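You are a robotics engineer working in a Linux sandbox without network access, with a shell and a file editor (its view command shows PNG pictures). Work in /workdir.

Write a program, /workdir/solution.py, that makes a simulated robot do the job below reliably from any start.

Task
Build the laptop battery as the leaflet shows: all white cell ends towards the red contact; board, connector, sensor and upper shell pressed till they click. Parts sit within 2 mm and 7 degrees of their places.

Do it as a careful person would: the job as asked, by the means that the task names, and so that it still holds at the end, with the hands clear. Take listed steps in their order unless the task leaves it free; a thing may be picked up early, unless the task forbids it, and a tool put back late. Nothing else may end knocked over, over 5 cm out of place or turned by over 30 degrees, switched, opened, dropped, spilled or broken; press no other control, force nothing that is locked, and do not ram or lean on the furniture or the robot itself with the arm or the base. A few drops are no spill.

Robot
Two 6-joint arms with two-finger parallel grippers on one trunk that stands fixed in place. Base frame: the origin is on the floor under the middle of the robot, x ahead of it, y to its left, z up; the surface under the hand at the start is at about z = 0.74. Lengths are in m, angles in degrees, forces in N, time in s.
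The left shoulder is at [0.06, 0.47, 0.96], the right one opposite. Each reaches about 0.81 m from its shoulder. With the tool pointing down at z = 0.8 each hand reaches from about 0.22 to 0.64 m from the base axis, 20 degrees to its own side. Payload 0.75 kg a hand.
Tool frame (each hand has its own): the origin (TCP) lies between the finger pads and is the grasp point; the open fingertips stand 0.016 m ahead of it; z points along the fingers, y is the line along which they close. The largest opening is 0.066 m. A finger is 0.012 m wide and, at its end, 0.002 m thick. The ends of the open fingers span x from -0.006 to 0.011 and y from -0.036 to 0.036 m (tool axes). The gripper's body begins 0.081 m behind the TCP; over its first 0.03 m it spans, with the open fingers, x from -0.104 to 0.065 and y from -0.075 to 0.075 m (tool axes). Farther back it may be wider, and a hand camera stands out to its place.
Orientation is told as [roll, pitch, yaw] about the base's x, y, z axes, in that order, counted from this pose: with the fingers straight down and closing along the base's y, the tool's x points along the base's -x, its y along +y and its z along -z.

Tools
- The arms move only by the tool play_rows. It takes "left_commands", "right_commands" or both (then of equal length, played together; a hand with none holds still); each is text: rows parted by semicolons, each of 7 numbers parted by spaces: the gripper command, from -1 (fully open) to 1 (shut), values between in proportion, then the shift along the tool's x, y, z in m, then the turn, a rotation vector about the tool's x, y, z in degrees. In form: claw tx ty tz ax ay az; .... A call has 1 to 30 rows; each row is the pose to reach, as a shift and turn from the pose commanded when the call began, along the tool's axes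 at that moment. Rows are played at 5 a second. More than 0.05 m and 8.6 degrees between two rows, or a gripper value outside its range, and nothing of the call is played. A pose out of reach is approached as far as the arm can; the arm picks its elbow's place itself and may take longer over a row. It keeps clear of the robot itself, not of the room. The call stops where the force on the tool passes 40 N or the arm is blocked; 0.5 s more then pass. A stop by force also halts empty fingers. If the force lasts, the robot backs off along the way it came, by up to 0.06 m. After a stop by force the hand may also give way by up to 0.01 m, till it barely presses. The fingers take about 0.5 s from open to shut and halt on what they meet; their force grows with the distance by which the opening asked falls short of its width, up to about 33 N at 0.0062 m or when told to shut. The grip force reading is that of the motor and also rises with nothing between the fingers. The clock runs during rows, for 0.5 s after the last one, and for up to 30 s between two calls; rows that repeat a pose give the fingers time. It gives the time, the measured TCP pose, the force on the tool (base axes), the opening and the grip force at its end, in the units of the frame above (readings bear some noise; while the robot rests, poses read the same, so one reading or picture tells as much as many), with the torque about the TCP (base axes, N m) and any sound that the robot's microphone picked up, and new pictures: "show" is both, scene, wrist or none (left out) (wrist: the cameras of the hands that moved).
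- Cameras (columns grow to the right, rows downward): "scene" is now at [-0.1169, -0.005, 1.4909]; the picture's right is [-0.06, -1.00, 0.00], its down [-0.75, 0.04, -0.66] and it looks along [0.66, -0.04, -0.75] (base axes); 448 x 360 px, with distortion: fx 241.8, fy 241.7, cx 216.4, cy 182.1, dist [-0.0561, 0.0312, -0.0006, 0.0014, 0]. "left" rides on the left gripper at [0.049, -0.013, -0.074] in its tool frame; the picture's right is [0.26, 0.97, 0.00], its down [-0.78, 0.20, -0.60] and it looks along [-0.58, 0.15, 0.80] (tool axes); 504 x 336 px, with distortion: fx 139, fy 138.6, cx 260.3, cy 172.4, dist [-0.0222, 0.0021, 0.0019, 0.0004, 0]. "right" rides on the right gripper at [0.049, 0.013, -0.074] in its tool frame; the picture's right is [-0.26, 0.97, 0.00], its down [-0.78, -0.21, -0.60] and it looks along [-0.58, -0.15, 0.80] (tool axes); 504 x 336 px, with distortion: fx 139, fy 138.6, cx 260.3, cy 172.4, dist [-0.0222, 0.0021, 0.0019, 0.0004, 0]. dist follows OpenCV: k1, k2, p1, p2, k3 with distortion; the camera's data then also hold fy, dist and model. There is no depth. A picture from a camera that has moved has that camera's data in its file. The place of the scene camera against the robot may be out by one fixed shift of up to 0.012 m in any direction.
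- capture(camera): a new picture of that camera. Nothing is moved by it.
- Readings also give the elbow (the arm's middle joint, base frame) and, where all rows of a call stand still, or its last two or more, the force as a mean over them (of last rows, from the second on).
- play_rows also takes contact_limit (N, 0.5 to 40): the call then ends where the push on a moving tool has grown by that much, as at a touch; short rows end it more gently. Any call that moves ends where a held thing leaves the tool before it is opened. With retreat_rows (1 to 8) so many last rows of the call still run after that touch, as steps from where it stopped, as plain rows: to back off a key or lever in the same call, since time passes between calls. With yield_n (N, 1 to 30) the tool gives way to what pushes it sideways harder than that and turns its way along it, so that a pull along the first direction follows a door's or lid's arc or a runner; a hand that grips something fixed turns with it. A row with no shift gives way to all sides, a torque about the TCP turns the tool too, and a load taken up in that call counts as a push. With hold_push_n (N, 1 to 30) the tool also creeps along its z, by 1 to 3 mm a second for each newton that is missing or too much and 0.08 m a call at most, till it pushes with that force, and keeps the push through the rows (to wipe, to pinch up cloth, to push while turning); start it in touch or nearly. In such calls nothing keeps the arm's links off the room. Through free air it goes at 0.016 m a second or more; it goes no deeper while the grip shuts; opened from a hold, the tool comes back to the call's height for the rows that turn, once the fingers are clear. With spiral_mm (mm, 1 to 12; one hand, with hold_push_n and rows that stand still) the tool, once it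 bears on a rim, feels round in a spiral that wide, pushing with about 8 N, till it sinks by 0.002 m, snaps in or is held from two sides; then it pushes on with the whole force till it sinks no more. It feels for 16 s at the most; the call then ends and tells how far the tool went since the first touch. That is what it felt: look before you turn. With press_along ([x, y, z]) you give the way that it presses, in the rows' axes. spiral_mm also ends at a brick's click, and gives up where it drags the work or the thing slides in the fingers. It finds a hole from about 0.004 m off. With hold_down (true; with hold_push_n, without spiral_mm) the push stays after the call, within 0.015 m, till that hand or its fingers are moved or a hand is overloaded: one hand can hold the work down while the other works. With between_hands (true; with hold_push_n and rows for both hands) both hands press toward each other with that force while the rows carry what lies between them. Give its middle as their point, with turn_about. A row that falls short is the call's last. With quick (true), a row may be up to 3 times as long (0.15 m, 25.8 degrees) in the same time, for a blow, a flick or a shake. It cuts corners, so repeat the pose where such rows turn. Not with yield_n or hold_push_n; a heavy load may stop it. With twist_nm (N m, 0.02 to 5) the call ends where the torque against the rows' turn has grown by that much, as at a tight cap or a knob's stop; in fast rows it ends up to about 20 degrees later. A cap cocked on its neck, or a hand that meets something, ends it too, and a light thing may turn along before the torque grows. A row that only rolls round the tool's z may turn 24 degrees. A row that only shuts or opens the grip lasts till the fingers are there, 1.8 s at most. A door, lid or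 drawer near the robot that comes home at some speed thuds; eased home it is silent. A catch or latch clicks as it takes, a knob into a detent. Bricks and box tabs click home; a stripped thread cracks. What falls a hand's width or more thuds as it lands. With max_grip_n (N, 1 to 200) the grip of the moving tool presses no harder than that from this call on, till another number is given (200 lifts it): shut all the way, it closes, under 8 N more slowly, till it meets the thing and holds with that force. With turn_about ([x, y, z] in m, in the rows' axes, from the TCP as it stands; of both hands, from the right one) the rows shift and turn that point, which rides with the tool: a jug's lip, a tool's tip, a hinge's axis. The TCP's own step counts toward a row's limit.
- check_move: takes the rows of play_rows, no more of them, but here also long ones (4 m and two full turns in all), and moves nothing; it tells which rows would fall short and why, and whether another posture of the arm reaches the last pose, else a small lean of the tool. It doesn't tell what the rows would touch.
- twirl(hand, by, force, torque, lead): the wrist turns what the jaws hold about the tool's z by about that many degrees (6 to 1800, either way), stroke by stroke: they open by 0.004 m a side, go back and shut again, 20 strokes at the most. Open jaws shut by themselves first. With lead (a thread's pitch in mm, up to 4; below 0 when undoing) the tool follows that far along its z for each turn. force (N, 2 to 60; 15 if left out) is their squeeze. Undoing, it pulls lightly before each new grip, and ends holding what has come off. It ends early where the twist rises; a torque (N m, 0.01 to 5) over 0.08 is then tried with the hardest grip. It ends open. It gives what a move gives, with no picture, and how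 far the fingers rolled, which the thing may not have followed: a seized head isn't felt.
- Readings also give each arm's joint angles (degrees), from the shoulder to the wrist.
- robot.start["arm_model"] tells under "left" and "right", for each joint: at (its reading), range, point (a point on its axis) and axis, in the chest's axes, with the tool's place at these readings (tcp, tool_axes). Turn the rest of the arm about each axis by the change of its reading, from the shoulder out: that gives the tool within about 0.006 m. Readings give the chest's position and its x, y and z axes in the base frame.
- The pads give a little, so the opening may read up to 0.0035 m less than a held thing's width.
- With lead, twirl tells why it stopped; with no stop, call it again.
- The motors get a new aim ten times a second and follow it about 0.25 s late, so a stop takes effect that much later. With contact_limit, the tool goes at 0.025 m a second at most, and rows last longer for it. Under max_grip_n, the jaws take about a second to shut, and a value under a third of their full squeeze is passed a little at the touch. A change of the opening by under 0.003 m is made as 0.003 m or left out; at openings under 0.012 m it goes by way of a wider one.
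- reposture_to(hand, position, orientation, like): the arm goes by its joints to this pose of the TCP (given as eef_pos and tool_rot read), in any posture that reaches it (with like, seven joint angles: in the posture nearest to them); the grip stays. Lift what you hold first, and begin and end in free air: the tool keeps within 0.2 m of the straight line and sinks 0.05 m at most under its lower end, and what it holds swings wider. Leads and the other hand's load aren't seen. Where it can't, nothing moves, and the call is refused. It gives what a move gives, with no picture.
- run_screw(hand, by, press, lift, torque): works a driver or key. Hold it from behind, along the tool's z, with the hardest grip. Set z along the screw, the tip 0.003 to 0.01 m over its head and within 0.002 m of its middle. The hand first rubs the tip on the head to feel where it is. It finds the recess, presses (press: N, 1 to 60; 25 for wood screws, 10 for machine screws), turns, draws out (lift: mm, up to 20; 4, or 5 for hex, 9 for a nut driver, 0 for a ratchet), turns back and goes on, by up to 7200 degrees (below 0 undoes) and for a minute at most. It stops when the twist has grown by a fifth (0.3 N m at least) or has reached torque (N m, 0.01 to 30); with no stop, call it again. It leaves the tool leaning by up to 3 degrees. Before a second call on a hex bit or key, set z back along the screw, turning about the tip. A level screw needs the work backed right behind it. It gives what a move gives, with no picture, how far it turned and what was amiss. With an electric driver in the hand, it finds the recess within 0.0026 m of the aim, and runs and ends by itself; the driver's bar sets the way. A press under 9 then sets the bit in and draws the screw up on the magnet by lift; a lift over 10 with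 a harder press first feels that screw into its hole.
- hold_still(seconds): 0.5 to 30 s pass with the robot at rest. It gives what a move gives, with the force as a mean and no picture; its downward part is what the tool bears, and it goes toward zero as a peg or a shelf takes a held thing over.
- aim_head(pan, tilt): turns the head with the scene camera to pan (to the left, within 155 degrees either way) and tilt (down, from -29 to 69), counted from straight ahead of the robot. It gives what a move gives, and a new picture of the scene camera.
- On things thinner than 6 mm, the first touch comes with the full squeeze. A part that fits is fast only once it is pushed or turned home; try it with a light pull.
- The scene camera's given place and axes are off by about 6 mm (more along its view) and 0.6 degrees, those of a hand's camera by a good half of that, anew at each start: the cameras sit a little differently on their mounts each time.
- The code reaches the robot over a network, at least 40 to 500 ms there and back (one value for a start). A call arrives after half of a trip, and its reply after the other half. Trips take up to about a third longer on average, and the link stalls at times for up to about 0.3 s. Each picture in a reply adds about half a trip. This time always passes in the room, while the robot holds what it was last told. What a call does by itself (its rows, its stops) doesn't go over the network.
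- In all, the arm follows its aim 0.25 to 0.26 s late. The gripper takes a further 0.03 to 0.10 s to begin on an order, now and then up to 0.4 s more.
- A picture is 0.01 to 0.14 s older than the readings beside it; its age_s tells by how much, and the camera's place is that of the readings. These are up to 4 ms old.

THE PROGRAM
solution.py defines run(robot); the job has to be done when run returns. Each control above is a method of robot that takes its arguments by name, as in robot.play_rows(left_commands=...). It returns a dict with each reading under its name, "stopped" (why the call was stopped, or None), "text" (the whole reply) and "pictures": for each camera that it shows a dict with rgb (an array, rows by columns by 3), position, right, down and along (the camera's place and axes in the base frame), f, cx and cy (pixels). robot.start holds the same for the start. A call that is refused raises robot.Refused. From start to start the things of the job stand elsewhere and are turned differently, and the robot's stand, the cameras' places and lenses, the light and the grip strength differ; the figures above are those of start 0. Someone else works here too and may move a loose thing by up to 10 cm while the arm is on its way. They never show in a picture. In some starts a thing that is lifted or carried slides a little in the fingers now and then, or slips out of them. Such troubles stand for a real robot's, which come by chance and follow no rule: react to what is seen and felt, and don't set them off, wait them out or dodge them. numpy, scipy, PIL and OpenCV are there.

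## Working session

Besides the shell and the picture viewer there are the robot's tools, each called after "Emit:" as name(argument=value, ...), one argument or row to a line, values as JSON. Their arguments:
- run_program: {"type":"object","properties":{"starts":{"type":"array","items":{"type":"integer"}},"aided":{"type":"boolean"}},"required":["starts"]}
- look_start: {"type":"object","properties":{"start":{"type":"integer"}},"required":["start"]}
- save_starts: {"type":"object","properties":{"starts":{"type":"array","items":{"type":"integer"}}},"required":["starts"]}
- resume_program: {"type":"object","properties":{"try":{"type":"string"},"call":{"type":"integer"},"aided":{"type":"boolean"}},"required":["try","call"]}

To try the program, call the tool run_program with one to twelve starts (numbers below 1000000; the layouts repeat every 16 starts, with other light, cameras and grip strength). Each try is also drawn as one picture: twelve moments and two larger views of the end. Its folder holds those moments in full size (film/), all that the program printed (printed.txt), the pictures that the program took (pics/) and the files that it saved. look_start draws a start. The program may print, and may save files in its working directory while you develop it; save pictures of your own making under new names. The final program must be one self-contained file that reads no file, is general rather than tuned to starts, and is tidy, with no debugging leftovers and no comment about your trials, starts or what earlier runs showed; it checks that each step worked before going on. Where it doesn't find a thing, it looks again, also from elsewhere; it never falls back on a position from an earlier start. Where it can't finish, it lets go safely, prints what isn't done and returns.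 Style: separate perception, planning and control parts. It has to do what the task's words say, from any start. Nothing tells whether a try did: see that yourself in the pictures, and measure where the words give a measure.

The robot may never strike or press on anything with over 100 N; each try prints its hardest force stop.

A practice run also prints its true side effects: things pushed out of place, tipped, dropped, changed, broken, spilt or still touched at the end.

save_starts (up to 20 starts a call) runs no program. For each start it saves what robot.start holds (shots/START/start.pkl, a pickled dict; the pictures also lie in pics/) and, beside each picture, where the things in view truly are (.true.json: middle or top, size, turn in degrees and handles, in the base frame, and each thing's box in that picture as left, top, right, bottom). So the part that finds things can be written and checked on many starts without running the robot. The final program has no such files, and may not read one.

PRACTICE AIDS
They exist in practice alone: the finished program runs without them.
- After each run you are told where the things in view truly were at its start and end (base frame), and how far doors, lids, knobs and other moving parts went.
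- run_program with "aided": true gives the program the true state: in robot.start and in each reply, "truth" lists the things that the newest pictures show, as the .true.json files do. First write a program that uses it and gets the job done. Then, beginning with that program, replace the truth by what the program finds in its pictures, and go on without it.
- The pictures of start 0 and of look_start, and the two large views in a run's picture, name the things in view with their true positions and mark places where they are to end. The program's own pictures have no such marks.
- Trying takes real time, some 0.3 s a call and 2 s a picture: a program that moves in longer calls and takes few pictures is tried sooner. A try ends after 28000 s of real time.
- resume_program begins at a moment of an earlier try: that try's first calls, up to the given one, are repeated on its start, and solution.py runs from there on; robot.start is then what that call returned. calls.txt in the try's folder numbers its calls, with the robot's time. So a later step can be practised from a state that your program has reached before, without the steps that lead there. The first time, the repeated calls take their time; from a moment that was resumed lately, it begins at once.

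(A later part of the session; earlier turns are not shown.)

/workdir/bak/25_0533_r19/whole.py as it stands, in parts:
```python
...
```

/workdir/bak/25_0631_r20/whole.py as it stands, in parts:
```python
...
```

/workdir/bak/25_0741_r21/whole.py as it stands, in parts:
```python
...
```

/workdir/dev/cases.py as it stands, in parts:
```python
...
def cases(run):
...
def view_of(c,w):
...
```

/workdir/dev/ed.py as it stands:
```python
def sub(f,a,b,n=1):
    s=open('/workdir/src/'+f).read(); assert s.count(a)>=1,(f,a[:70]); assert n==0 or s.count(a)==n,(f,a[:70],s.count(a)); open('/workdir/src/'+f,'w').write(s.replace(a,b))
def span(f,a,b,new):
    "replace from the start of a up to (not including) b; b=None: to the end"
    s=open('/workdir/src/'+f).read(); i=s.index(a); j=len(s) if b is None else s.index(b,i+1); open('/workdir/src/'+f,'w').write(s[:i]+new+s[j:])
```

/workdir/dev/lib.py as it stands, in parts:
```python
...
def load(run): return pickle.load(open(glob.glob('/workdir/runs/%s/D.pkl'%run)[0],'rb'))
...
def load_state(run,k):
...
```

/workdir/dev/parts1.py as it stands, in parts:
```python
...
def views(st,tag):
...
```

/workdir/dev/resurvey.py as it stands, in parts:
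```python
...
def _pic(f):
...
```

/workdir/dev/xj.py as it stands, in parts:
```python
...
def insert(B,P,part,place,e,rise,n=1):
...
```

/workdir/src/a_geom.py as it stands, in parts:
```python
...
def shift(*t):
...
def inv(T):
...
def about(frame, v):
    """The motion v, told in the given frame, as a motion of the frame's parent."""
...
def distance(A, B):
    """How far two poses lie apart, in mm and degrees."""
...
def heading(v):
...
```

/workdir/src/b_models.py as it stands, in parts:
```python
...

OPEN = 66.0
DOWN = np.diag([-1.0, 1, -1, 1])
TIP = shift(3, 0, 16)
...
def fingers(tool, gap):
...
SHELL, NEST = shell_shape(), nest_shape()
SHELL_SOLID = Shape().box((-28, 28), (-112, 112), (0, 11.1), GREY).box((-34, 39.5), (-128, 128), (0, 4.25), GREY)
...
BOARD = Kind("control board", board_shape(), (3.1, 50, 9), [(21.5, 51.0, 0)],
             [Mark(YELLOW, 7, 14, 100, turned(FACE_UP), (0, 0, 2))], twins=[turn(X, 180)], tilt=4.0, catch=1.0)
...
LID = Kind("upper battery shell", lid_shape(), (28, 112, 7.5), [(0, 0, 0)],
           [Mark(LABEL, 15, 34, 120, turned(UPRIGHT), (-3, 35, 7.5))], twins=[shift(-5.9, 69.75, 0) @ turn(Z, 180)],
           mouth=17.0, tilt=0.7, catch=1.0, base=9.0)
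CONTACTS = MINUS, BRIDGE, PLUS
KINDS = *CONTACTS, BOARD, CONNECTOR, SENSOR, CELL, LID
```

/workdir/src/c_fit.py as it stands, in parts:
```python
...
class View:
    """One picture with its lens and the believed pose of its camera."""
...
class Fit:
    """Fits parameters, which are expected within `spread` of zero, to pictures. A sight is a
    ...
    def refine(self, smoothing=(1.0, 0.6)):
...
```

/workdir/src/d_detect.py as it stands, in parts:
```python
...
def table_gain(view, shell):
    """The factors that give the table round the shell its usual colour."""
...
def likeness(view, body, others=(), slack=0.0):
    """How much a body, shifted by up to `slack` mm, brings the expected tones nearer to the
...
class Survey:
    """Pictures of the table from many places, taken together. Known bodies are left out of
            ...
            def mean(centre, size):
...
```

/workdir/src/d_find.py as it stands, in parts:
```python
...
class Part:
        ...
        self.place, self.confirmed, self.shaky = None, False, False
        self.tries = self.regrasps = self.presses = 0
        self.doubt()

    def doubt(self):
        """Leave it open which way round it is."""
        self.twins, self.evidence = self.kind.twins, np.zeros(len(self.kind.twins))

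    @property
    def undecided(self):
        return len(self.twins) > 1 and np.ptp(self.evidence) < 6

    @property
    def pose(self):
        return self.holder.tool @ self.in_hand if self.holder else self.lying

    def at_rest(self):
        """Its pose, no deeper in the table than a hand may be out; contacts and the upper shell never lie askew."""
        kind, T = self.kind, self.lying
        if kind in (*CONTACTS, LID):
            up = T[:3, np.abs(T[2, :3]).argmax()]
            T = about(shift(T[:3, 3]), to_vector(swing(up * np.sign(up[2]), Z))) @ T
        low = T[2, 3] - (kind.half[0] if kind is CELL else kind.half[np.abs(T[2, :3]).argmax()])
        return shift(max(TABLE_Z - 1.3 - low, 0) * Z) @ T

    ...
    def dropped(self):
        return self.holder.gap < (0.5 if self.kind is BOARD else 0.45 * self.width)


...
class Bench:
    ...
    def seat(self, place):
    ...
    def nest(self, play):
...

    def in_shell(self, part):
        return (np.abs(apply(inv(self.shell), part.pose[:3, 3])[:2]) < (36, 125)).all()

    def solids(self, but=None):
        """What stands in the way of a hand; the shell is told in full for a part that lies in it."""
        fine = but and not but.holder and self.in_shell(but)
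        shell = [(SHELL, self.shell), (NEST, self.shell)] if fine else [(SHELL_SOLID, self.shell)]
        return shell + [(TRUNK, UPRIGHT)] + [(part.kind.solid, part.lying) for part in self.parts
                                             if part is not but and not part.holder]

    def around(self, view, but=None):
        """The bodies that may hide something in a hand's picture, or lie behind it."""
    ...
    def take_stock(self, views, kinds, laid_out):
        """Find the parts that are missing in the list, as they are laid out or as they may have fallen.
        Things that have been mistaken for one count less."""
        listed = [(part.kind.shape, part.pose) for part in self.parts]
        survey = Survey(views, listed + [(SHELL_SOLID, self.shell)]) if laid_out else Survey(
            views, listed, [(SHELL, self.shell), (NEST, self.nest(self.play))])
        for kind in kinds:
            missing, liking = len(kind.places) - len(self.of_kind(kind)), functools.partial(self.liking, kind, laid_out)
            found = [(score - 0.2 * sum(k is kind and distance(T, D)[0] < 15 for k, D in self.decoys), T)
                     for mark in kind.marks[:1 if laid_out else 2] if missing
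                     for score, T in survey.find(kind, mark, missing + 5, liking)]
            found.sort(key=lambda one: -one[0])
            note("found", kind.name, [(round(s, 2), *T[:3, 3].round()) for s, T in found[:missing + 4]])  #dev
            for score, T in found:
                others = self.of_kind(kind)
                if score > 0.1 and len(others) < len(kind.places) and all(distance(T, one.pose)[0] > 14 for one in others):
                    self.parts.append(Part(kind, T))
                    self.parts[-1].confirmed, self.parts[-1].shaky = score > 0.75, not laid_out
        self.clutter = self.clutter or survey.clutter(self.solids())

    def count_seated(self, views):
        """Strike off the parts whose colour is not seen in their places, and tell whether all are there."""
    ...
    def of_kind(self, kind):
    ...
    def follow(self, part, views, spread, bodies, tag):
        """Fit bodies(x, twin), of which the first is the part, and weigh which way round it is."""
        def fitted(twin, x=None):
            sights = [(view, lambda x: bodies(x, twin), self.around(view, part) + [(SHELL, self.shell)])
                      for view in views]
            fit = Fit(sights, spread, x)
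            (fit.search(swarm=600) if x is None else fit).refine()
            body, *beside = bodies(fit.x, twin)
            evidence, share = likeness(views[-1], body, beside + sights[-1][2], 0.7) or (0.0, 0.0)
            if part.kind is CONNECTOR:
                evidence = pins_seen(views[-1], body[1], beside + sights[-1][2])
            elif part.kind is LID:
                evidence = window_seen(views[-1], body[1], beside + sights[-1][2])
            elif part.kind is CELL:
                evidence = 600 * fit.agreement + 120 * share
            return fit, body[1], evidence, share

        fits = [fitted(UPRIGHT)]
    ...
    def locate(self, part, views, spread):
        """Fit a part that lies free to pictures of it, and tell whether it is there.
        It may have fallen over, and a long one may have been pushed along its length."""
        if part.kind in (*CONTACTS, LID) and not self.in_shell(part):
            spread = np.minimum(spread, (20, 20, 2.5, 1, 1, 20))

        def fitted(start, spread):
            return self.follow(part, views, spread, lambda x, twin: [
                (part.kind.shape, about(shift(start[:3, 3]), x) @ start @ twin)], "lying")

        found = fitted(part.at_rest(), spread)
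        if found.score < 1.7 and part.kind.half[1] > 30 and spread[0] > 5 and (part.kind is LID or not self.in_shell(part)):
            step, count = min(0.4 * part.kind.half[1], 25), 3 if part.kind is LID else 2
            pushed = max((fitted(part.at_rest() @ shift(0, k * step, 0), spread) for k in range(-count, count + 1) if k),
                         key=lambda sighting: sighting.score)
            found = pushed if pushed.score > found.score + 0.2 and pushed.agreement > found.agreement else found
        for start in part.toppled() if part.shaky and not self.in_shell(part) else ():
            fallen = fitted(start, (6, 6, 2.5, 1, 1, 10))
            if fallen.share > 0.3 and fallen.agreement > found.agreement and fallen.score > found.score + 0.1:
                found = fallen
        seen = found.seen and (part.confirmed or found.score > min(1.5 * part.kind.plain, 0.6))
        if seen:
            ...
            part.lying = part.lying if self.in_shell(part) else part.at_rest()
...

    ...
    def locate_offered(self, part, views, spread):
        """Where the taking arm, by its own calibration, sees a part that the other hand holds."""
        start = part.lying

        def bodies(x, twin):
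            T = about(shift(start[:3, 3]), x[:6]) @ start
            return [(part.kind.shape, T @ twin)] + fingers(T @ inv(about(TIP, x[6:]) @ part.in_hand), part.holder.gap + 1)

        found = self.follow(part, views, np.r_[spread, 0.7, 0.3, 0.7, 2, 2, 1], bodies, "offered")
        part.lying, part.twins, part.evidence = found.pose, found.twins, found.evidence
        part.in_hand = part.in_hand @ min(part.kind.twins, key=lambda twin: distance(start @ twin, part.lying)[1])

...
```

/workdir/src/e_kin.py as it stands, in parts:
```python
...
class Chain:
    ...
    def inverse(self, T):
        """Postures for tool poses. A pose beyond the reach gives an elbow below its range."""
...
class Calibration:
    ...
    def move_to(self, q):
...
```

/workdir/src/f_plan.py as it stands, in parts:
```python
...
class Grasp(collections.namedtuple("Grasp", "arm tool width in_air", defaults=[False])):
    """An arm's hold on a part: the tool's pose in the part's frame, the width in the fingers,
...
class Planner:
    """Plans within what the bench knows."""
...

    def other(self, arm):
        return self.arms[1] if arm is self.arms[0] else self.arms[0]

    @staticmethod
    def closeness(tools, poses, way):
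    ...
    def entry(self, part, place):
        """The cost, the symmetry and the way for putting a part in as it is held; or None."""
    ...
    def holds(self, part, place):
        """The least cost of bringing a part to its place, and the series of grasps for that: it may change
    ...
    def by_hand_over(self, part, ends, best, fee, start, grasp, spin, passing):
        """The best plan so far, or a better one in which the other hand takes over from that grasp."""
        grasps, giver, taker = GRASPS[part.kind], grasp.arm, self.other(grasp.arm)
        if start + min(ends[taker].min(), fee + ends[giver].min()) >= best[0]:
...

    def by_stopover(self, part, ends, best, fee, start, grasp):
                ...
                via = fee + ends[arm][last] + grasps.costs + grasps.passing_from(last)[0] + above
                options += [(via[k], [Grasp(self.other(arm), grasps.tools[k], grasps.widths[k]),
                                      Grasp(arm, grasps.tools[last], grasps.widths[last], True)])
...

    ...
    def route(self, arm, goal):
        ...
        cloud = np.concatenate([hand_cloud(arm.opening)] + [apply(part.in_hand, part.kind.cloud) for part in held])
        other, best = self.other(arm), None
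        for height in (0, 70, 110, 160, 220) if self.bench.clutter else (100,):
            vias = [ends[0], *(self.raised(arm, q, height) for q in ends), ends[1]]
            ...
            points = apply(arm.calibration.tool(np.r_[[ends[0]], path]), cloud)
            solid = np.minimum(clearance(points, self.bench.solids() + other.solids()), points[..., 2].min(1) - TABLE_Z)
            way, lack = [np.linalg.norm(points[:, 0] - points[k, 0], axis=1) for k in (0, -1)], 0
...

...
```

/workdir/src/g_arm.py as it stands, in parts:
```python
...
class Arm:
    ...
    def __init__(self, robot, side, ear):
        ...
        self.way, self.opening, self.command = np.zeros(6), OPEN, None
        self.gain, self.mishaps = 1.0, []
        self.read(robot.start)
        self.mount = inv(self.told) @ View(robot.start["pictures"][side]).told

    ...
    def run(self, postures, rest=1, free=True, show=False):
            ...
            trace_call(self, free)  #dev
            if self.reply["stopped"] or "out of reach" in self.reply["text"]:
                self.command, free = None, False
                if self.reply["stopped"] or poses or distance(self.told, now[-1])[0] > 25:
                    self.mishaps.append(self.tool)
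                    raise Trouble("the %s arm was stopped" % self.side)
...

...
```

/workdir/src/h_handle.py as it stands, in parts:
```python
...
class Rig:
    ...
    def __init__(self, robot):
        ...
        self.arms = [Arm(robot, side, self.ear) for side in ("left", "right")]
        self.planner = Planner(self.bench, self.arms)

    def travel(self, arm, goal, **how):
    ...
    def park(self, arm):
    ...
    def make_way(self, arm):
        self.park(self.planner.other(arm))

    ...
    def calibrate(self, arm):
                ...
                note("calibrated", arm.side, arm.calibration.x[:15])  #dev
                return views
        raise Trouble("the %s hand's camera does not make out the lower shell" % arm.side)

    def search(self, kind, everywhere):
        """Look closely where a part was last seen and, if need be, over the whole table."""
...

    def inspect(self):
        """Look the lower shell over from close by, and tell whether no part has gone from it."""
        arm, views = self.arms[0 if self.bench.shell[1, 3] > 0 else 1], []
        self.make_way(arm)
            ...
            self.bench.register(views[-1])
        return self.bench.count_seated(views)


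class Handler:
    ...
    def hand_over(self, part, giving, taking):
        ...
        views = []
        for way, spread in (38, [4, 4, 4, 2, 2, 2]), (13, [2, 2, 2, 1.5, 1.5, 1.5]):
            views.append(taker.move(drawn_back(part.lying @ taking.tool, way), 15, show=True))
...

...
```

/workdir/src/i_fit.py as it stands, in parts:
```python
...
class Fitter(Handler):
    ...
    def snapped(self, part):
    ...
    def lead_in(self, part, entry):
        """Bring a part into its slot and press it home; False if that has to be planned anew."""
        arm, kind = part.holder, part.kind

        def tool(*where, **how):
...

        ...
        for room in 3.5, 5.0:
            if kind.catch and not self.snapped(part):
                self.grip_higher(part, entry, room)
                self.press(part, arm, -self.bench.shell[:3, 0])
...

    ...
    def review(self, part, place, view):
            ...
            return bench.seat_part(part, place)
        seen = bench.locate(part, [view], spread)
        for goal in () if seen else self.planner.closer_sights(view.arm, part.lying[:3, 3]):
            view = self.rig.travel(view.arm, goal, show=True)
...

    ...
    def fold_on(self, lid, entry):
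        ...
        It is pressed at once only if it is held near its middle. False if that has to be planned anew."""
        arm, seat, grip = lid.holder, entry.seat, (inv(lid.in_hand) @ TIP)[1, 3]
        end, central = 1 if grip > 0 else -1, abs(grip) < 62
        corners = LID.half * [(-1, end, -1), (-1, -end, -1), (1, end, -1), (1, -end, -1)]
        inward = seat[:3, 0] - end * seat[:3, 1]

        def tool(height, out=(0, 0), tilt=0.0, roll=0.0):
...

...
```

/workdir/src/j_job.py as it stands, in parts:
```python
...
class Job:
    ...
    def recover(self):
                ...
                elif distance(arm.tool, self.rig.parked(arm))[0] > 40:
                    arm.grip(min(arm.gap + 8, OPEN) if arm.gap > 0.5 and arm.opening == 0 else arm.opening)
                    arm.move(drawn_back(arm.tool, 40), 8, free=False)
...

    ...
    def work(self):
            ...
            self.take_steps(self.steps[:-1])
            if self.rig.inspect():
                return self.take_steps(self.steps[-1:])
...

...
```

```bash
cd /workdir && python3 - <<'E'
import sys; sys.path.insert(0,'dev')
from ed import *
sub('d_find.py','''        """Where the taking arm, by its own calibration, sees a part that the other hand holds."""
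        start = part.lying

        def bodies(x, twin):
            T = about(shift(start[:3, 3]), x[:6]) @ start
''','''        """Where the taking arm, by its own calibration, sees a part that the other hand holds;
        the spread is told along the taker's axes."""
        start = part.lying

        def bodies(x, twin):
            T = about(pose(views[-1].tool[:3, :3], start[:3, 3]), x[:6]) @ start
''')
sub('h_handle.py','''(38, [4, 4, 4, 2, 2, 2]), (13, [2, 2, 2, 1.5, 1.5, 1.5])''','''(38, [4, 4, 1, 2, 2, 2]), (13, [2, 2, 0.6, 1.5, 1.5, 1.5])''')
sub('d_find.py','''self.around(view, part) + [(SHELL, self.shell)])
''','''self.around(view, part) + self.fixture)
''')
sub('d_find.py','''    def in_shell(self, part):''','''    @property
    def fixture(self):
        return [(SHELL, self.shell), (NEST, self.nest(self.play))]

    def in_shell(self, part):''')
sub('d_find.py','''        shell = [(SHELL, self.shell), (NEST, self.shell)] if fine else [(SHELL_SOLID, self.shell)]
''','''        shell = self.fixture if fine else [(SHELL_SOLID, self.shell)]
''')
sub('d_find.py','''        survey = Survey(views, listed + [(SHELL_SOLID, self.shell)]) if laid_out else Survey(
            views, listed, [(SHELL, self.shell), (NEST, self.nest(self.play))])
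''','''        if laid_out:
            survey = Survey(views, listed + [(SHELL_SOLID, self.shell)])
        else:
            survey = Survey(views, [], listed + self.fixture) if LID in kinds else Survey(views, listed, self.fixture)
''')
sub('d_find.py','''        if part.kind in (*CONTACTS, LID) and not self.in_shell(part):
            spread = np.minimum(spread, (20, 20, 2.5, 1, 1, 20))
''','''        if part.kind is LID or part.kind in CONTACTS and not self.in_shell(part):
            spread = np.minimum(spread, (20, 20, 2.5, 1, 4 if self.in_shell(part) else 1, 20))
''')
sub('d_find.py','''(0.5 if self.kind is BOARD''','''(SHUT if self.kind is BOARD''')
sub('b_models.py','''OPEN = 66.0
''','''OPEN, SHUT = 66.0, 0.15
''')
sub('j_job.py','''arm.gap > 0.5 and''','''arm.gap > SHUT and''')
sub('h_handle.py','''    def inspect(self):
        """Look the lower shell over from close by, and tell whether no part has gone from it."""
''','''    def look_at_shell(self):
        """Pictures of the whole lower shell from close by."""
''')
sub('h_handle.py','''        return self.bench.count_seated(views)
''','''        return views
''')
sub('j_job.py','''            if self.rig.inspect():''','''            if self.bench.count_seated(self.rig.look_at_shell()):''')
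sub('i_fit.py','''        seen = bench.locate(part, [view], spread)
        for goal in''','''        if part.kind is LID:
            part.lying = bench.seat(place) @ shift(0, 0, 2)
            seen = bench.locate(part, self.rig.look_at_shell(), self.ROUGH)
        else:
            seen = bench.locate(part, [view], spread)
        for goal in''')
sub('i_fit.py','''            if kind.catch and not self.snapped(part):
                self.grip_higher''','''            if kind.catch and not self.snapped(part) and abs(part.grip) < 20:
                self.grip_higher''')
sub('i_fit.py','''        """Bring a part into its slot and press it home; False if that has to be planned anew."""''','''        """Bring a part into its slot and, if it is held near its middle, press it home.
        False if that has to be planned anew."""''')
sub('i_fit.py','''        arm, seat, grip = lid.holder, entry.seat, (inv(lid.in_hand) @ TIP)[1, 3]
        end, central = 1 if grip > 0 else -1, abs(grip) < 62
''','''        arm, seat, end, central = lid.holder, entry.seat, 1 if lid.grip > 0 else -1, abs(lid.grip) < 62
''')
sub('d_find.py','''    def at_rest(self):''','''    @property
    def grip(self):
        """How far along it from its middle it is held."""
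        return (inv(self.in_hand) @ TIP)[1, 3]

    def at_rest(self):''')
E
grep -n "def pose" -A8 src/a_geom.py; for s in 123 122 112 110 111 115; do python3 dev/sl.py 021_start$s 4,5,6,13 220; done | cut -c1-250
```

```text
25:def pose(R=np.eye(3), t=(0, 0, 0)):
26-    T = np.eye(4)
27-    T[:3, :3], T[:3, 3] = R, t
28-    return T
29-
30-
31-def shift(*t):
32-    return pose(t=t[0] if len(t) == 1 else t)
33-
##### 021_start123 
 STEP4@410 
  [176] plan 7.5 RL~ 
  [178] plan 5.2 RL~ @0.5 g17.4/18.0 
  [189] plan 3.1 RL~ @0.2 g4.0/6.2 
  [207] plan 0.6 L | d(4.5 b3.0 a-0.7) s(1.0 b0.0) h(3.6) LV(2.4 2.0) DN(-0.1 -1.4) rise 0.7 p6 p8 p10 p12 *sna
##### 021_start122 
 STEP4@535 
  [228] plan 8.6 RL~ @-1.3 g17.3/18.0 
  [238] plan 3.2 RL~ @-0.1 STOPPED stopped in row 1 (right hand): the held thing left t T:the left ar.. was stopped 
  [255] plan 3.8 RL~ T:the control.. slipped out fo
##### 021_start112 
 STEP4@326 
  [135] plan 5.2 RL~ @-0.8 g17.2/18.0 
  [145] plan 3.6 RL~ @-1.1 g4.0/6.2 
  [159] plan 0.9 L | d(3.2 b3.4 a-0.6) s(2.1 b-1.1) h(5.2) LV(2.4 2.6) DN(3.5 0.6) DN(-0.3 -1.4) rise 2.2 regripped gap 4.0 [-0.0 1
##### 021_start110 
 STEP4@396 
  [170] plan 3.9 RL~ @-0.2 g17.4/18.0 
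  [179] plan 2.9 RL~ @-0.5 g4.1/6.2 
  [194] plan 1.0 L | d(2.5 b2.3 a0.2) s(0.1 b-0.5) h(3.2) LV(1.6 1.3) DN(-0.8 1.1) rise 3.1 regripped gap 4.1 [-1.3 1.4 -1.2] p6 p8
##### 021_start111 
 STEP4@390 
  [165] plan 4.1 RL~ @-0.1 g17.2/18.0 
  [172] plan 3.1 RL~ @-0.0 g4.0/6.2 
  [189] plan 0.6 L | d(0.5 b1.7 a-0.9) s(0.4 b-0.4) h(4.1) LV(1.3 1.5) DN(0.3 -0.7) rise 2.3 regripped gap 4.0 [-0.8 -0.6 0.4] p6 p
##### 021_start115 
 STEP4@400 
  [171] plan inf  pull right [641.3 -122.3 757.4] [0.5 0.1 -0.8] [-62.7 -6.6 - pulled [-1.0 -2.2 -0.5] 
  [183] plan 13.2 RL~ pull right [559.9 -110.7 760.9] [0.4 0.2 -0.9] [39.6 5.3 -0. pulled [-0.7 -6.0 -0
```

```bash
cd /workdir && sed -n '/STEP 4/,/STEP 5/p' runs/021_start122/log.txt | grep -v "fit .* shell" | cut -c1-200 | sed -n '10,45p'; grep -c . runs/021*/log.txt; grep -h "TROUBLE\|STOPPED\|pop\|MEND" runs/021_start1{23,22,12,10,11,15}/log.txt | cut -c1-150
```

```text
[230 546]    truth lying err [0.8 -1.0 -0.3] tool [-1.0 0.7 0.3] start off 13.8 tilt 93 
[230 546]  fit 106 lying control board agr 0.23 len 716 [-0.8 1.1 -0.2 2.4 -3.0 -2.6] share 0.69 [0.0 -713.1]
[230 546]    truth lying err [2.9 -32.5 -0.1] tool [-32.6 -0.6 -0.0] start off 33.8 tilt 93 
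[231 549]  fit 107 lying control board agr 0.37 len 1968 [0.1 -0.0 0.2 0.2 -1.0 0.1] share 0.75 [0.0]
[231 549]    truth lying err [1.0 -1.0 -0.1] tool [-1.0 0.9 0.2] start off 1.3 tilt 93 
[235 554] at the grasp right [0.4 0.7 -1.3]
[237 557] gap 17.3 of 18.0
[238 559]  fit 108 held control board agr 0.35 len 1112 [0.5 0.1 -2.6 0.6 1.3 1.5] share 0.81 [0.0]
[238 559]    truth held err [0.9 -1.3 1.6] tool [-1.3 0.9 -1.5] start off 2.6 tilt 84 
[238 559] plan control board 3.2 (right,False) (left,True) [332.9 -94.3 771.6]
[241 570]  fit 109 held control board agr 0.21 len 1083 [-0.2 -0.2 0.4 0.9 -3.0 -0.9] share 0.70 [0.0]
[241 570]    truth held err [0.1 -2.0 0.0] tool [0.4 1.8 -0.8] start off 3.9 tilt 38 
[244 579]  fit 110 offered control board agr 0.16 len 835 [-5.0 -3.6 1.7 3.4 -1.9 -0.0] share 0.39 [0.0]
[244 579]    truth offered err [-5.0 -3.6 3.7] tool [-4.0 5.6 1.9] start off 2.0 tilt 38 
[245 581]  fit 111 offered control board agr 0.17 len 1851 [0.5 0.6 -0.4 2.6 -0.6 1.2] share 0.42 [0.0]
[245 581]    truth offered err [-4.4 -3.0 4.3] tool [-3.3 6.0 0.7] start off 7.7 tilt 38 
[250 587] at the grasp left [-0.4 -1.4 -0.1]
[251 589] STOPPED stopped in row 1 (right hand): the held thing left the tool; the commanded pose is now the measured one
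[251 589] TROUBLE the left arm was stopped
[255 594] plan control board 3.8 (right,False) (left,True) [379.0 20.9 861.9]
[258 604] TROUBLE the control board has slipped out
[274 653] found control board (1.3,396,21,743) (-0.34,368,-29,743) (-0.52,416,63,743) (-0.76,373,39,743) (-0.87,350,11,743)
[274 653] plan control board 4.6 (right,False) (left,True) [396.0 21.3 743.1]
[275 664]  fit 112 lying control board agr 0.34 len 644 [-2.3 0.0 2.4 0.3 7.1 1.0] share 0.87 [0.0 -682.2]
[275 664]    truth lying err [-0.3 -1.6 -0.5] tool [1.4 -0.8 0.5] start off 3.9 tilt 97 
[275 664]  fit 113 lying control board agr 0.17 len 747 [8.2 10.8 3.8 0.5 5.1 1.3] share 0.20 [0.0 -708.2]
[275 664]    truth lying err [-16.6 -20.6 0.9] tool [26.4 -1.5 -0.9] start off 40.1 tilt 97 
[275 664]  fit 114 lying control board agr 0.34 len 645 [11.0 14.9 2.5 0.3 7.1 0.9] share 0.87 [0.0 -689.4]
[275 664]    truth lying err [-0.3 -1.6 -0.4] tool [1.5 -0.8 0.4] start off 20.3 tilt 97 
[275 664]  fit 115 lying control board agr 0.21 len 516 [5.0 9.2 0.1 -0.3 6.1 1.0] share 0.59 [0.0 -386.9]
[275 664]    truth lying err [20.4 22.4 -2.8] tool [-30.3 -0.2 2.9] start off 20.5 tilt 97 
[275 664]  fit 116 lying control board agr 0.21 len 514 [-8.0 -5.4 -0.4 0.1 5.7 1.2] share 0.58 [0.0 -392.9]
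[275 664]    truth lying err [20.7 22.7 -3.3] tool [-30.7 -0.2 3.4] start off 40.3 tilt 97 
[275 664]  fit 117 lying connector agr 0.47 len 160 [-0.9 -3.8 -1.2 0.0 -0.1 4.8] share 0.85 [0.0 0.0]
[275 664]    truth lying err [-0.4 -1.3 -1.2] tool [1.2 -0.6 1.2] start off 2.5 tilt 90 
[276 667]  fit 118 lying control board agr 0.34 len 1388 [0.1 0.2 0.3 0.6 0.9 -0.0] share 0.83 [0.0]
runs/021_start110/log.txt:773
runs/021_start111/log.txt:697
runs/021_start112/log.txt:687
runs/021_start114/log.txt:337
runs/021_start115/log.txt:826
runs/021_start121/log.txt:264
runs/021_start122/log.txt:785
runs/021_start123/log.txt:722
[425 900] STOPPED stopped in row 6 (right hand): the held thing left the tool; the commanded pose is now the measured one
[425 900] TROUBLE the right arm was stopped
[251 589] STOPPED stopped in row 1 (right hand): the held thing left the tool; the commanded pose is now the measured one
[251 589] TROUBLE the left arm was stopped
[258 604] TROUBLE the control board has slipped out
[274 604] TROUBLE the fingers have not got the heat sensor
[502 1041] TROUBLE the fingers do not get to the upper battery shell
[204 470] TROUBLE the fingers do not get to the control board
[275 637] TROUBLE the right arm was stopped
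[561 1198] TROUBLE the upper battery shell is not where it was seen
```

```bash
cd /workdir && cat > dev/t2.py <<'E'
from resurvey import *
from resurvey import _pic
d='/workdir/runs/021_start115'; B,arms,P=load_state('021_start115',13); S=pickle.load(open(d+'/st/13.pkl','rb'))
num=lambda f:int(os.path.basename(f).split('_')[0])
fs=sorted(glob.glob(d+'/pics/*_*.json'),key=num); fs=[f for f in fs if 'true' not in f]
sc=[k for k,f in enumerate(fs) if 'scene' in f]; print([num(fs[k]) for k in sc])
for a,b in zip(sc[-4:],sc[-3:]):
    views=[]
    for f in fs[a+1:b]:
        side='left' if 'left' in f else 'right'; A=S['arms'][side=='right']; arm=arms[side=='right']; m=pickle.load(open('/workdir/dev/mount0.pkl','rb'))[side]
        v=View(_pic(f),A['gain']); v.q=arm.chain.inverse(v.told@inv(m)); v.gap=66; arm.calibration.move_to(v.q); v.tool=arm.calibration.tool(v.q); v.pose=v.tool@A['mount']; views.append(v)
    s=View(_pic(fs[b])); s.rgb*=table_gain(s,B.shell)
    B.parts=[p for p in B.parts if p.kind is not LID]
    import lib; lib.note=print
    B.take_stock(views+[s],[LID],False); print(len(views),[ (p.lying[:3,3]-B.shell[:3,3],heading(p.lying[:3,0])) for p in B.of_kind(LID)])
E
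dev/py dev/t2.py
```

```text
[0, 6, 626, 646, 665, 684]
found upper battery shell [(np.float64(1.55), np.float64(443.0), np.float64(68.0), np.float64(759.0)), (np.float64(0.35), np.float64(489.0), np.float64(191.0), np.float64(759.0)), (np.float64(0.22), np.float64(493.0), np.float64(39.0), np.float64(759.0)), (np.float64(-0.42), np.float64(698.0), np.float64(78.0), np.float64(748.0)), (np.float64(-0.53), np.float64(736.0), np.float64(272.0), np.float64(748.0))]
14 [(array([ 2. ,  0.5, 18.6]), np.float64(0.0))]
found upper battery shell [(np.float64(1.51), np.float64(443.0), np.float64(68.0), np.float64(759.0)), (np.float64(0.33), np.float64(489.0), np.float64(191.0), np.float64(759.0)), (np.float64(-0.2), np.float64(752.0), np.float64(154.0), np.float64(748.0)), (np.float64(-0.23), np.float64(735.0), np.float64(266.0), np.float64(748.0)), (np.float64(-0.41), np.float64(692.0), np.float64(55.0), np.float64(748.0))]
14 [(array([ 2. ,  0.5, 18.6]), np.float64(0.0))]
found upper battery shell [(np.float64(1.47), np.float64(443.0), np.float64(68.0), np.float64(759.0)), (np.float64(0.33), np.float64(489.0), np.float64(191.0), np.float64(759.0)), (np.float64(-0.45), np.float64(698.0), np.float64(81.0), np.float64(748.0)), (np.float64(-0.52), np.float64(738.0), np.float64(272.0), np.float64(748.0)), (np.float64(-0.57), np.float64(674.0), np.float64(145.0), np.float64(748.0))]
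14 [(array([ 2. ,  0.5, 18.6]), np.float64(0.0))]
```

```bash
cd /workdir && dev/py dev/whole.py 021_start122 108 109 110 111; sed -n '/STEP/,$p' runs/021_start123/log.txt | grep -B14 -A8 "STOPPED" | grep -v "fit .* shell" | cut -c1-180; grep -B16 -A6 "have not got the heat" runs/021_start11[02]/log.txt runs/021_start111/log.txt | cut -d/ -f2- | cut -c1-200
```

```text
[415 884]  fit 176 lying battery cell agr 0.27 len 290 [0.2 2.2 0.8 -2.7 -1.8 -1.8] share 0.86 [0.0 -93.2]
[415 884]    truth lying err [0.6 -1.3 0.8] tool [1.4 0.3 -0.8] start off 3.5 tilt 0 
[415 884]  fit 177 lying battery cell agr 0.27 len 288 [15.3 -18.2 -1.0 -1.0 -0.6 -1.6] share 0.87 [0.0 -90.0]
[415 884]    truth lying err [0.4 -0.6 -1.0] tool [0.7 0.0 1.0] start off 23.0 tilt 0 
[415 884]  fit 178 lying battery cell agr 0.27 len 289 [7.8 -8.1 0.1 -2.1 -1.4 -1.7] share 0.86 [0.0 -81.2]
[415 884]    truth lying err [0.5 -1.0 0.1] tool [1.1 0.2 -0.1] start off 10.1 tilt 0 
[415 884]  fit 179 lying battery cell agr 0.27 len 298 [-7.4 12.5 1.2 -3.7 -1.2 -1.9] share 0.85 [0.0 -81.4]
[415 884]    truth lying err [0.7 -1.4 1.2] tool [1.6 0.3 -1.2] start off 16.1 tilt 0 
[415 884]  fit 180 lying battery cell agr 0.19 len 237 [-13.8 20.5 3.7 2.5 1.8 -0.8] share 0.44 [-61.6 0.0]
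[415 884]    truth lying err [7.0 -11.2 3.2] tool [13.2 0.9 -3.2] start off 29.1 tilt 0 
[416 887]  fit 181 lying battery cell agr 0.21 len 634 [0.1 -0.2 0.6 -0.6 -0.3 -0.1] share 0.76 [0.0 -191.9]
[416 887]    truth lying err [0.7 -1.4 1.4] tool [1.7 0.2 -1.3] start off 1.6 tilt 0 
[423 896] at the grasp right [1.1 -1.0 0.3]
[424 898] gap 16.7 of 18.0
[425 900] STOPPED stopped in row 6 (right hand): the held thing left the tool; the commanded pose is now the measured one
[425 900] TROUBLE the right arm was stopped
[428 904] plan battery cell 2.2 (left,False) [328.1 302.5 749.0]
[431 914]  fit 182 lying battery cell agr 0.27 len 306 [0.9 0.1 0.9 -0.1 -0.6 -2.5] share 0.83 [0.0 -83.5]
[431 914]    truth lying err [1.0 0.6 0.9] tool [0.8 -0.6 -1.0] start off 0.5 tilt 0 
[431 914]  fit 183 lying battery cell agr 0.28 len 305 [25.6 0.1 -1.5 -0.1 2.1 -2.4] share 0.84 [0.0 -209.5]
[431 914]    truth lying err [-0.3 0.6 -1.5] tool [0.0 -0.6 1.6] start off 25.9 tilt 0 
[431 914]  fit 184 lying battery cell agr 0.27 len 306 [13.0 0.1 -0.9 -0.1 1.3 -2.5] share 0.83 [0.0 -81.5]
[431 914]    truth lying err [0.1 0.6 -0.9] tool [0.2 -0.6 0.8] start off 12.9 tilt 0 
021_start110/log.txt-[258 572] press 8 reads 11 [-0.1 0.2 -0.7]
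021_start110/log.txt-[259 573] SOUND ['heard: snap']
021_start110/log.txt-[259 573] press 10 reads 12 [-1.4 0.5 -4.0]
021_start110/log.txt-[263 580]  fit 113 shell left agr 0.34 len 3291 [0.1 -1.8 1.2 0.5 0.2 -0.9]
021_start110/log.txt-[263 580] === STEP 6 heat sensor cpu 92
021_start110/log.txt-[263 580] plan heat sensor 16.2 (right,False) (left,True) [635.0 -120.0 743.0]
021_start110/log.txt-[263 580] pull right [648.5 -127.1 757.5] [0.5 0.1 -0.8] [-59.9 19.5 -0.0]
021_start110/log.txt-[265 589]  fit 114 lying heat sensor agr 0.29 len 131 [3.8 -1.3 1.1 -3.3 -3.8 19.6] share 0.60 [0.0 -20.2 -18.8 -11.7]
021_start110/log.txt-[265 589]    truth lying err [-0.2 -0.3 1.1] tool [0.4 -0.3 -1.1] start off 4.1 tilt 90 
021_start110/log.txt-[265 589] plan heat sensor 12.0 (right,False) (right,False) (left,True) [638.8 -121.3 744.1]
021_start110/log.txt-[266 593]  fit 115 lying heat sensor agr 0.51 len 154 [0.8 0.5 -2.3 -2.9 3.8 15.1] share 0.89 [0.0 -47.2 -46.9 -58.5]
021_start110/log.txt-[266 593]    truth lying err [0.6 0.1 -1.2] tool [-0.2 -0.2 1.3] start off 1.1 tilt 90 
021_start110/log.txt-[267 595]  fit 116 lying heat sensor agr 0.50 len 321 [-0.4 0.1 0.6 -0.4 0.9 1.5] share 0.87 [0.0 -99.1 -160.5 -152.7]
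021_start110/log.txt-[267 595]    truth lying err [0.2 0.2 -0.6] tool [-0.1 -0.2 0.7] start off 1.4 tilt 90 
021_start110/log.txt-[272 601] at the grasp right [0.6 -3.0 -2.8]
021_start110/log.txt-[274 604] gap 0.0 of 18.0
021_start110/log.txt:[274 604] TROUBLE the fingers have not got the heat sensor
021_start110/log.txt-[276 607] plan heat sensor 12.0 (right,False) (right,False) (left,True) [639.2 -120.8 742.4]
021_start110/log.txt-[276 607] pull right [651.1 -113.2 756.4] [0.6 0.2 -0.8] [-38.0 -12.6 -0.0]
021_start110/log.txt-[277 611]  fit 117 lying heat sensor agr 0.42 len 158 [8.2 -0.8 1.5 3.7 1.8 -26.2] share 0.76 [0.0 -131.7]
021_start110/log.txt-[277 611]    truth lying err [0.4 -0.6 0.9] tool [0.8 -0.6 -0.5] start off 7.8 tilt 90 
021_start110/log.txt-[277 611] plan heat sensor inf None [647.4 -121.6 743.9]
021_start110/log.txt-[277 611] pull right [661.5 -124.6 758.5] [0.6 0.2 -0.8] [-62.4 8.5 -0.0]
```

View /workdir/v/a.png

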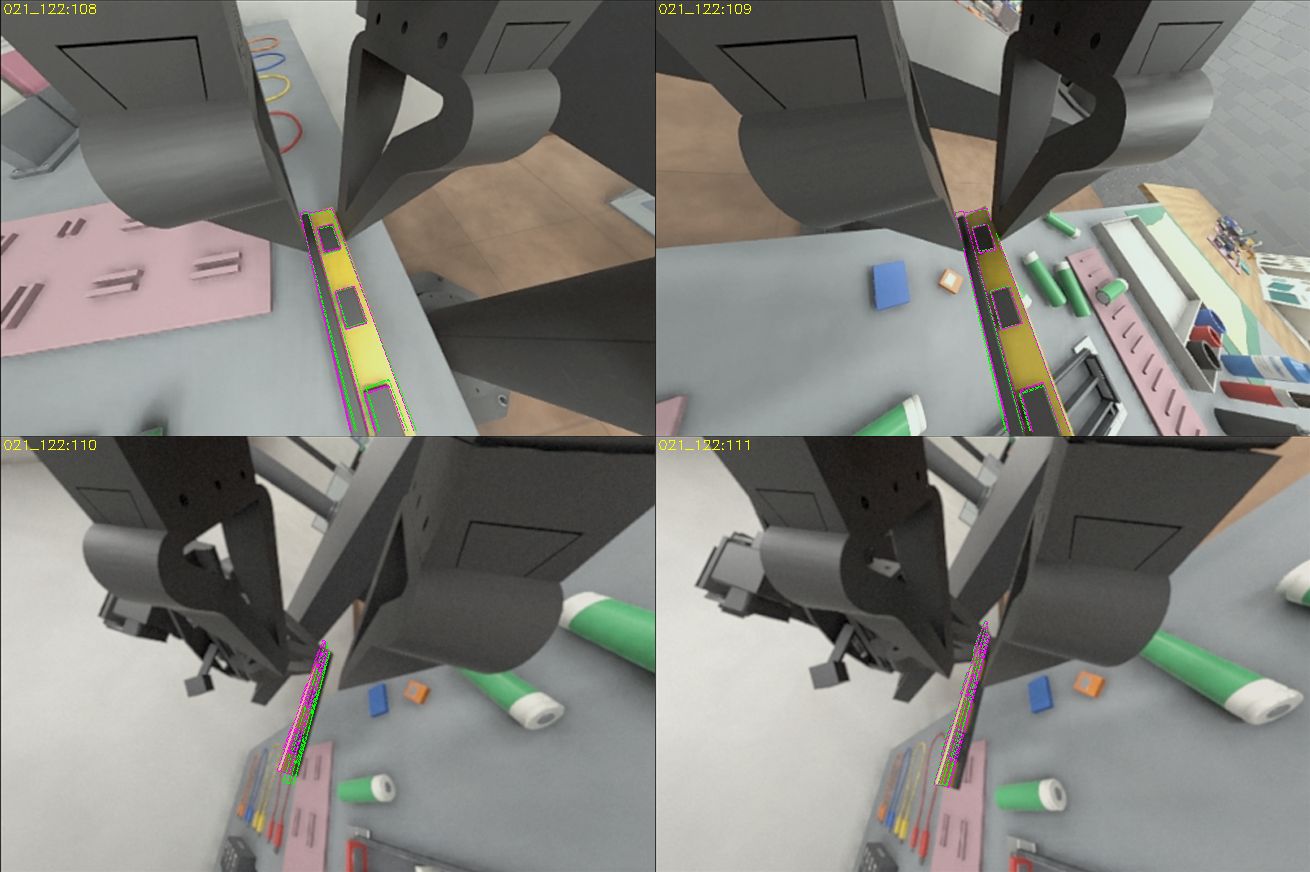

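```bash
cd /workdir && cat > dev/t2.py <<'E'
from cases import *
C=[c for r in('017','019','020','021') for c in cases(r) if c['true']]
O=[c for c in C if c['tag']=='offered' and c['kind']!=6]
pairs=[(a,b) for a,b in zip(O,O[1:]) if len(a['views'])==1 and len(b['views'])==2 and a['dir']==b['dir']]
res=collections.defaultdict(list)
for a,b in pairs[int(sys.argv[1])::2]:
    kind=KINDS[a['kind']]; vs=[view_of(b,w) for w in b['views']]; others=[(KINDS[k].shape,T) for k,T in a['others']]+[(SHELL,a['shell'])]
    R=vs[-1].tool[:3,:3]
    if distance(a['start'],b['T'])[1]>40: continue
    def fit(start,n,sp):
        def bodies(x):
            T=about(pose(R,start[:3,3]),x[:6])@start
            return [(kind.shape,T)]+fingers(T@inv(about(TIP,x[6:])@a['in_hand']),a['holder_gap']+1)
        f=Fit([(v,bodies,v.hand+others) for v in vs[:n]],np.r_[sp,0.7,0.3,0.7,2,2,1]).search(swarm=600).refine(); body,*beside=bodies(f.x)
        sh=(likeness(vs[n-1],body,beside+vs[n-1].hand+others,.7) or (0,0))[1]
        return sh+2*f.agreement,body[1],sh,f.agreement
    def add(name,T): res[name].append(np.r_[(T[:3,3]-b['true']['at'])@R,a['kind']])
    add('start',a['start'])
    r=fit(fit(a['start'],1,[4,4,1,2,2,2])[1],2,[2,2,.6,1.5,1.5,1.5]); add('now',r[1]); r0=r
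    r=fit(fit(a['start'],1,[2,2,1,1,1,1])[1],2,[1.5,1.5,.6,1,1,1]); add('tight',r[1])
    r1=max((fit(shift(R[:,1]*k)@a['start'],1,[2,1.2,1,1.5,1.5,1.5]) for k in(-3.5,0,3.5)),key=lambda r:r[0])
    r=fit(r1[1],2,[2,2,.6,1.5,1.5,1.5]); add('multi1',r[1])
    r=max((fit(shift(R[:,1]*k)@r1[1],2,[1.5,1,.6,1.2,1.2,1.2]) for k in(-3,0,3)),key=lambda r:r[0]); add('multi2',r[1])
    if max(abs(res[k][-1][1]) for k in('now','multi2'))>2.5: print(a['name'],a['kind'],*['%s %s'%(k,res[k][-1][:3]) for k in res],'%.2f %.2f | %.2f %.2f'%(*r0[2:],*r[2:]),flush=True)
pickle.dump(dict(res),open('/tmp/l%s.pkl'%sys.argv[1],'wb'))
E
dev/py dev/t2.py 0 > /tmp/l0.txt & dev/py dev/t2.py 1 > /tmp/l1.txt; wait; cat /tmp/l0.txt /tmp/l1.txt; python3 - <<'E'
import pickle,numpy as np
np.set_printoptions(suppress=True,precision=2,linewidth=200)
A,B=[pickle.load(open('/tmp/l%d.pkl'%k,'rb')) for k in (0,1)]
for h in 3,4,5:
  for k in A:
    v=np.array(A[k]+B[k]); w=v[v[:,-1]==h,:-1]; print('%-6s'%k,h,len(w),'mean',w.mean(0),'sd',w.std(0),'max',abs(w).max(0))
E
```

```text
017_68:129 4 start [ 4.58 -5.57 -2.3 ] now [ 1.99 -1.07 -2.54] tight [ 2.45 -2.44 -2.69] multi1 [ 2.3  -2.39 -2.55] multi2 [ 2.5  -2.81 -2.83] 0.05 0.46 | -0.02 0.47
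017_72:135 5 start [-2.05  4.98  1.82] now [-1.62  1.61  1.79] tight [-1.63  1.73  1.83] multi1 [-1.65  1.53  1.88] multi2 [-1.6   2.66  1.79] 0.47 0.32 | 0.50 0.31
017_78:131 5 start [-0.59  1.96  0.44] now [-1.27  2.89  1.14] tight [-1.29  2.84  1.17] multi1 [-1.24  2.86  1.08] multi2 [-1.24  2.87  1.08] 0.78 0.35 | 0.78 0.35
021_122:121 3 start [-0.39 -1.89  1.38] now [-3.65  3.61  2.2 ] tight [-3.52  3.61  2.25] multi1 [-3.65  3.56  1.72] multi2 [-3.59  3.56  1.74] 0.58 0.35 | 0.55 0.34
021_122:110 3 start [ 0.5   2.58 -1.55] now [-3.49  5.06 -0.95] tight [-0.14  6.79 -1.69] multi1 [-3.42  4.93 -0.67] multi2 [-3.35  3.34 -0.13] 0.54 0.17 | 0.66 0.20
start  3 43 mean [-0.3  -0.18  0.62] sd [1.38 1.71 1.58] max [3.32 4.04 5.05]
now    3 43 mean [-0.16  0.14  0.43] sd [1.1  1.22 1.41] max [3.65 5.06 4.19]
tight  3 43 mean [-0.08  0.2   0.54] sd [0.91 1.41 1.39] max [3.52 6.79 4.24]
multi1 3 43 mean [-0.13  0.16  0.45] sd [1.07 1.21 1.32] max [3.65 4.93 3.82]
multi2 3 43 mean [-0.13  0.07  0.43] sd [1.04 1.09 1.3 ] max [3.59 3.56 3.73]
start  4 53 mean [-0.28 -0.1   0.32] sd [1.64 1.47 1.32] max [4.58 5.57 2.73]
now    4 53 mean [-0.28  0.01  0.6 ] sd [1.42 0.84 1.34] max [7.35 2.17 3.07]
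tight  4 53 mean [-0.15 -0.02  0.65] sd [1.02 0.9  1.32] max [2.45 2.44 3.11]
multi1 4 53 mean [-0.16 -0.05  0.63] sd [1.09 0.91 1.33] max [3.01 2.39 2.99]
multi2 4 53 mean [-0.17 -0.04  0.64] sd [1.1  0.9  1.34] max [3.15 2.81 2.9 ]
start  5 37 mean [ 0.09 -0.98  1.03] sd [1.11 3.4  1.63] max [2.78 5.49 4.89]
now    5 37 mean [-0.36 -0.01  1.13] sd [0.88 1.08 1.45] max [2.01 2.89 4.25]
tight  5 37 mean [-0.35 -0.01  1.16] sd [0.85 1.08 1.42] max [1.9  2.84 3.97]
multi1 5 37 mean [-0.37 -0.03  1.16] sd [0.86 1.07 1.48] max [1.96 2.86 4.27]
multi2 5 37 mean [-0.41 -0.03  1.2 ] sd [0.87 1.21 1.48] max [1.95 2.87 4.22]
```

```bash
cd /workdir && python3 - <<'E'
import sys; sys.path.insert(0,'dev')
from ed import *
span('d_find.py','''        the spread is told along the taker's axes."""''','''        part.lying, part.twins, part.evidence = found.pose, found.twins, found.evidence
        part.in_hand = part.in_hand @''','''        the spread is told along the taker's axes. A thin part seen edge-on fits in several places side by side."""
        start, axes = part.lying, views[-1].tool[:3, :3]

        def fitted(aside):
            def bodies(x, twin):
                T = shift(aside * axes[:, 1]) @ about(pose(axes, start[:3, 3]), x[:6]) @ start
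                held = inv(about(TIP, x[6:]) @ part.in_hand)
                return [(part.kind.shape, T @ twin)] + fingers(T @ held, part.holder.gap + 1)

            return self.follow(part, views, np.r_[spread, 0.7, 0.3, 0.7, 2, 2, 1], bodies, "offered")

        found = max(map(fitted, (0, -3, 3) if part.kind is BOARD else (0,)), key=lambda sighting: sighting.score)
''')
sub('h_handle.py','''(38, [4, 4, 1, 2, 2, 2]), (13, [2, 2, 0.6, 1.5, 1.5, 1.5])''','''(38, [2.5, 3, 1, 1.5, 1.5, 1.5]), (13, [1.5, 1.5, 0.6, 1.2, 1.2, 1.2])''')
sub('g_arm.py','''        self.gain, self.mishaps = 1.0, []
''','''        self.gain, self.mishaps, self.other = 1.0, [], None
''')
sub('g_arm.py','''            if self.reply["stopped"] or "out of reach" in self.reply["text"]:
                self.command, free = None, False
                if self.reply["stopped"] or poses or distance(self.told, now[-1])[0] > 25:
''','''            stopped = self.reply["stopped"]
            if stopped:
                self.other.command, self.other.gap = None, 1000 * self.reply[self.other.side + "_finger_gap"]
            if stopped or "out of reach" in self.reply["text"]:
                self.command, free = None, False
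                if len(postures) and (stopped or poses or distance(self.told, now[-1])[0] > 25):
''')
sub('h_handle.py','''        self.planner = Planner(self.bench, self.arms)
''','''        self.arms[1].other, self.arms[0].other = self.arms
        self.planner = Planner(self.bench, self.arms)
''')
sub('h_handle.py','''        self.park(self.planner.other(arm))''','''        self.park(arm.other)''')
sub('f_plan.py','''    def other(self, arm):
        return self.arms[1] if arm is self.arms[0] else self.arms[0]

''','')
sub('f_plan.py','''self.other(grasp.arm)''','''grasp.arm.other''')
sub('f_plan.py','''Grasp(self.other(arm),''','''Grasp(arm.other,''')
sub('f_plan.py','''        other, best = self.other(arm), None
''','''        best = None
''')
sub('f_plan.py','''+ other.solids()''','''+ arm.other.solids()''')
E
sed -i 's/^    for a,d in zip(arms,S\[.arms.\]): a.calibration.x/    arms[1].other,arms[0].other=arms\n&/' dev/lib.py; grep -n "other(" src/*.py; grep -n "def locate_offered" -A20 src/d_find.py; grep -n "def run" -A28 src/g_arm.py; grep -h "STOPPED" runs/0{17,19,20,21}*/log.txt | cut -d' ' -f3- | cut -c1-110 | sed 's/row [0-9]*/row/' | sort | uniq -c
```

```text
267:    def locate_offered(self, part, views, spread):
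268-        """Where the taking arm, by its own calibration, sees a part that the other hand holds;
269-        the spread is told along the taker's axes. A thin part seen edge-on fits in several places side by side."""
270-        start, axes = part.lying, views[-1].tool[:3, :3]
271-
272-        def fitted(aside):
273-            def bodies(x, twin):
274-                T = shift(aside * axes[:, 1]) @ about(pose(axes, start[:3, 3]), x[:6]) @ start
275-                held = inv(about(TIP, x[6:]) @ part.in_hand)
276-                return [(part.kind.shape, T @ twin)] + fingers(T @ held, part.holder.gap + 1)
277-
278-            return self.follow(part, views, np.r_[spread, 0.7, 0.3, 0.7, 2, 2, 1], bodies, "offered")
279-
280-        found = max(map(fitted, (0, -3, 3) if part.kind is BOARD else (0,)), key=lambda sighting: sighting.score)
281-        part.lying, part.twins, part.evidence = found.pose, found.twins, found.evidence
282-        part.in_hand = part.in_hand @ min(part.kind.twins, key=lambda twin: distance(start @ twin, part.lying)[1])
283-
284-    def lose(self, part):
285-        """Strike a part from the list: it is not where or what it was thought to be."""
286-        if part.holder or part.confirmed:
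287-            self.last_seen.setdefault(part.kind, []).insert(0, part.pose[:3, 3])
85:    def run(self, postures, rest=1, free=True, show=False):
86-        """Pass through joint postures. In free air, the rest of the lag is learnt."""
87-        if self.command is None:
88-            self.anchor()
89-        start, poses = self.q, self.commands(postures)
90-        poses += [poses[-1] if poses else self.command] * (rest + show)
91-        while poses:
92-            now, poses = poses[:20], poses[20:]
93-            self.play(inv(self.command) @ now, **{"show": "wrist"} if show and not poses else {})
94-            self.command = now[-1]
95-            trace_call(self, free)  #dev
96-            stopped = self.reply["stopped"]
97-            if stopped:
98-                self.other.command, self.other.gap = None, 1000 * self.reply[self.other.side + "_finger_gap"]
99-            if stopped or "out of reach" in self.reply["text"]:
100-                self.command, free = None, False
101-                if len(postures) and (stopped or poses or distance(self.told, now[-1])[0] > 25):
102-                    self.mishaps.append(self.tool)
103-                    raise Trouble("the %s arm was stopped" % self.side)
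104-        if free and len(postures):
105-            self.lag.learn(self.q, self.way, self.chain.inverse(self.command) - self.q, abs(self.q - start).max())
106-        return self.view() if show else None
107-
108-    def view(self):
109-        picture = self.reply["pictures"].get(self.side) or self.robot.capture(camera=self.side)["pictures"][self.side]
110-        view = View(picture, self.gain)
111-        view.arm, view.q, view.gap = self, self.q, self.gap
112-        trace_view(view)  #dev
113-        return self.place(view)
      7 STOPPED stopped in row (left hand): the force on the tool passed its limit at 40 N (the readings are from af
      1 STOPPED stopped in row (left hand): the force on the tool passed its limit at 41 N (the readings are from af
      1 STOPPED stopped in row (left hand): the force on the tool passed its limit at 48 N (the readings are from af
      1 STOPPED stopped in row (left hand): the held thing left the tool; the commanded pose is now the measured on
      4 STOPPED stopped in row (left hand): the held thing left the tool; the commanded pose is now the measured one
      6 STOPPED stopped in row (right hand): the force on the tool passed its limit at 40 N (the readings are from a
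      1 STOPPED stopped in row (right hand): the force on the tool passed its limit at 41 N (the readings are from a
      6 STOPPED stopped in row (right hand): the held thing left the tool; the commanded pose is now the measured on
```

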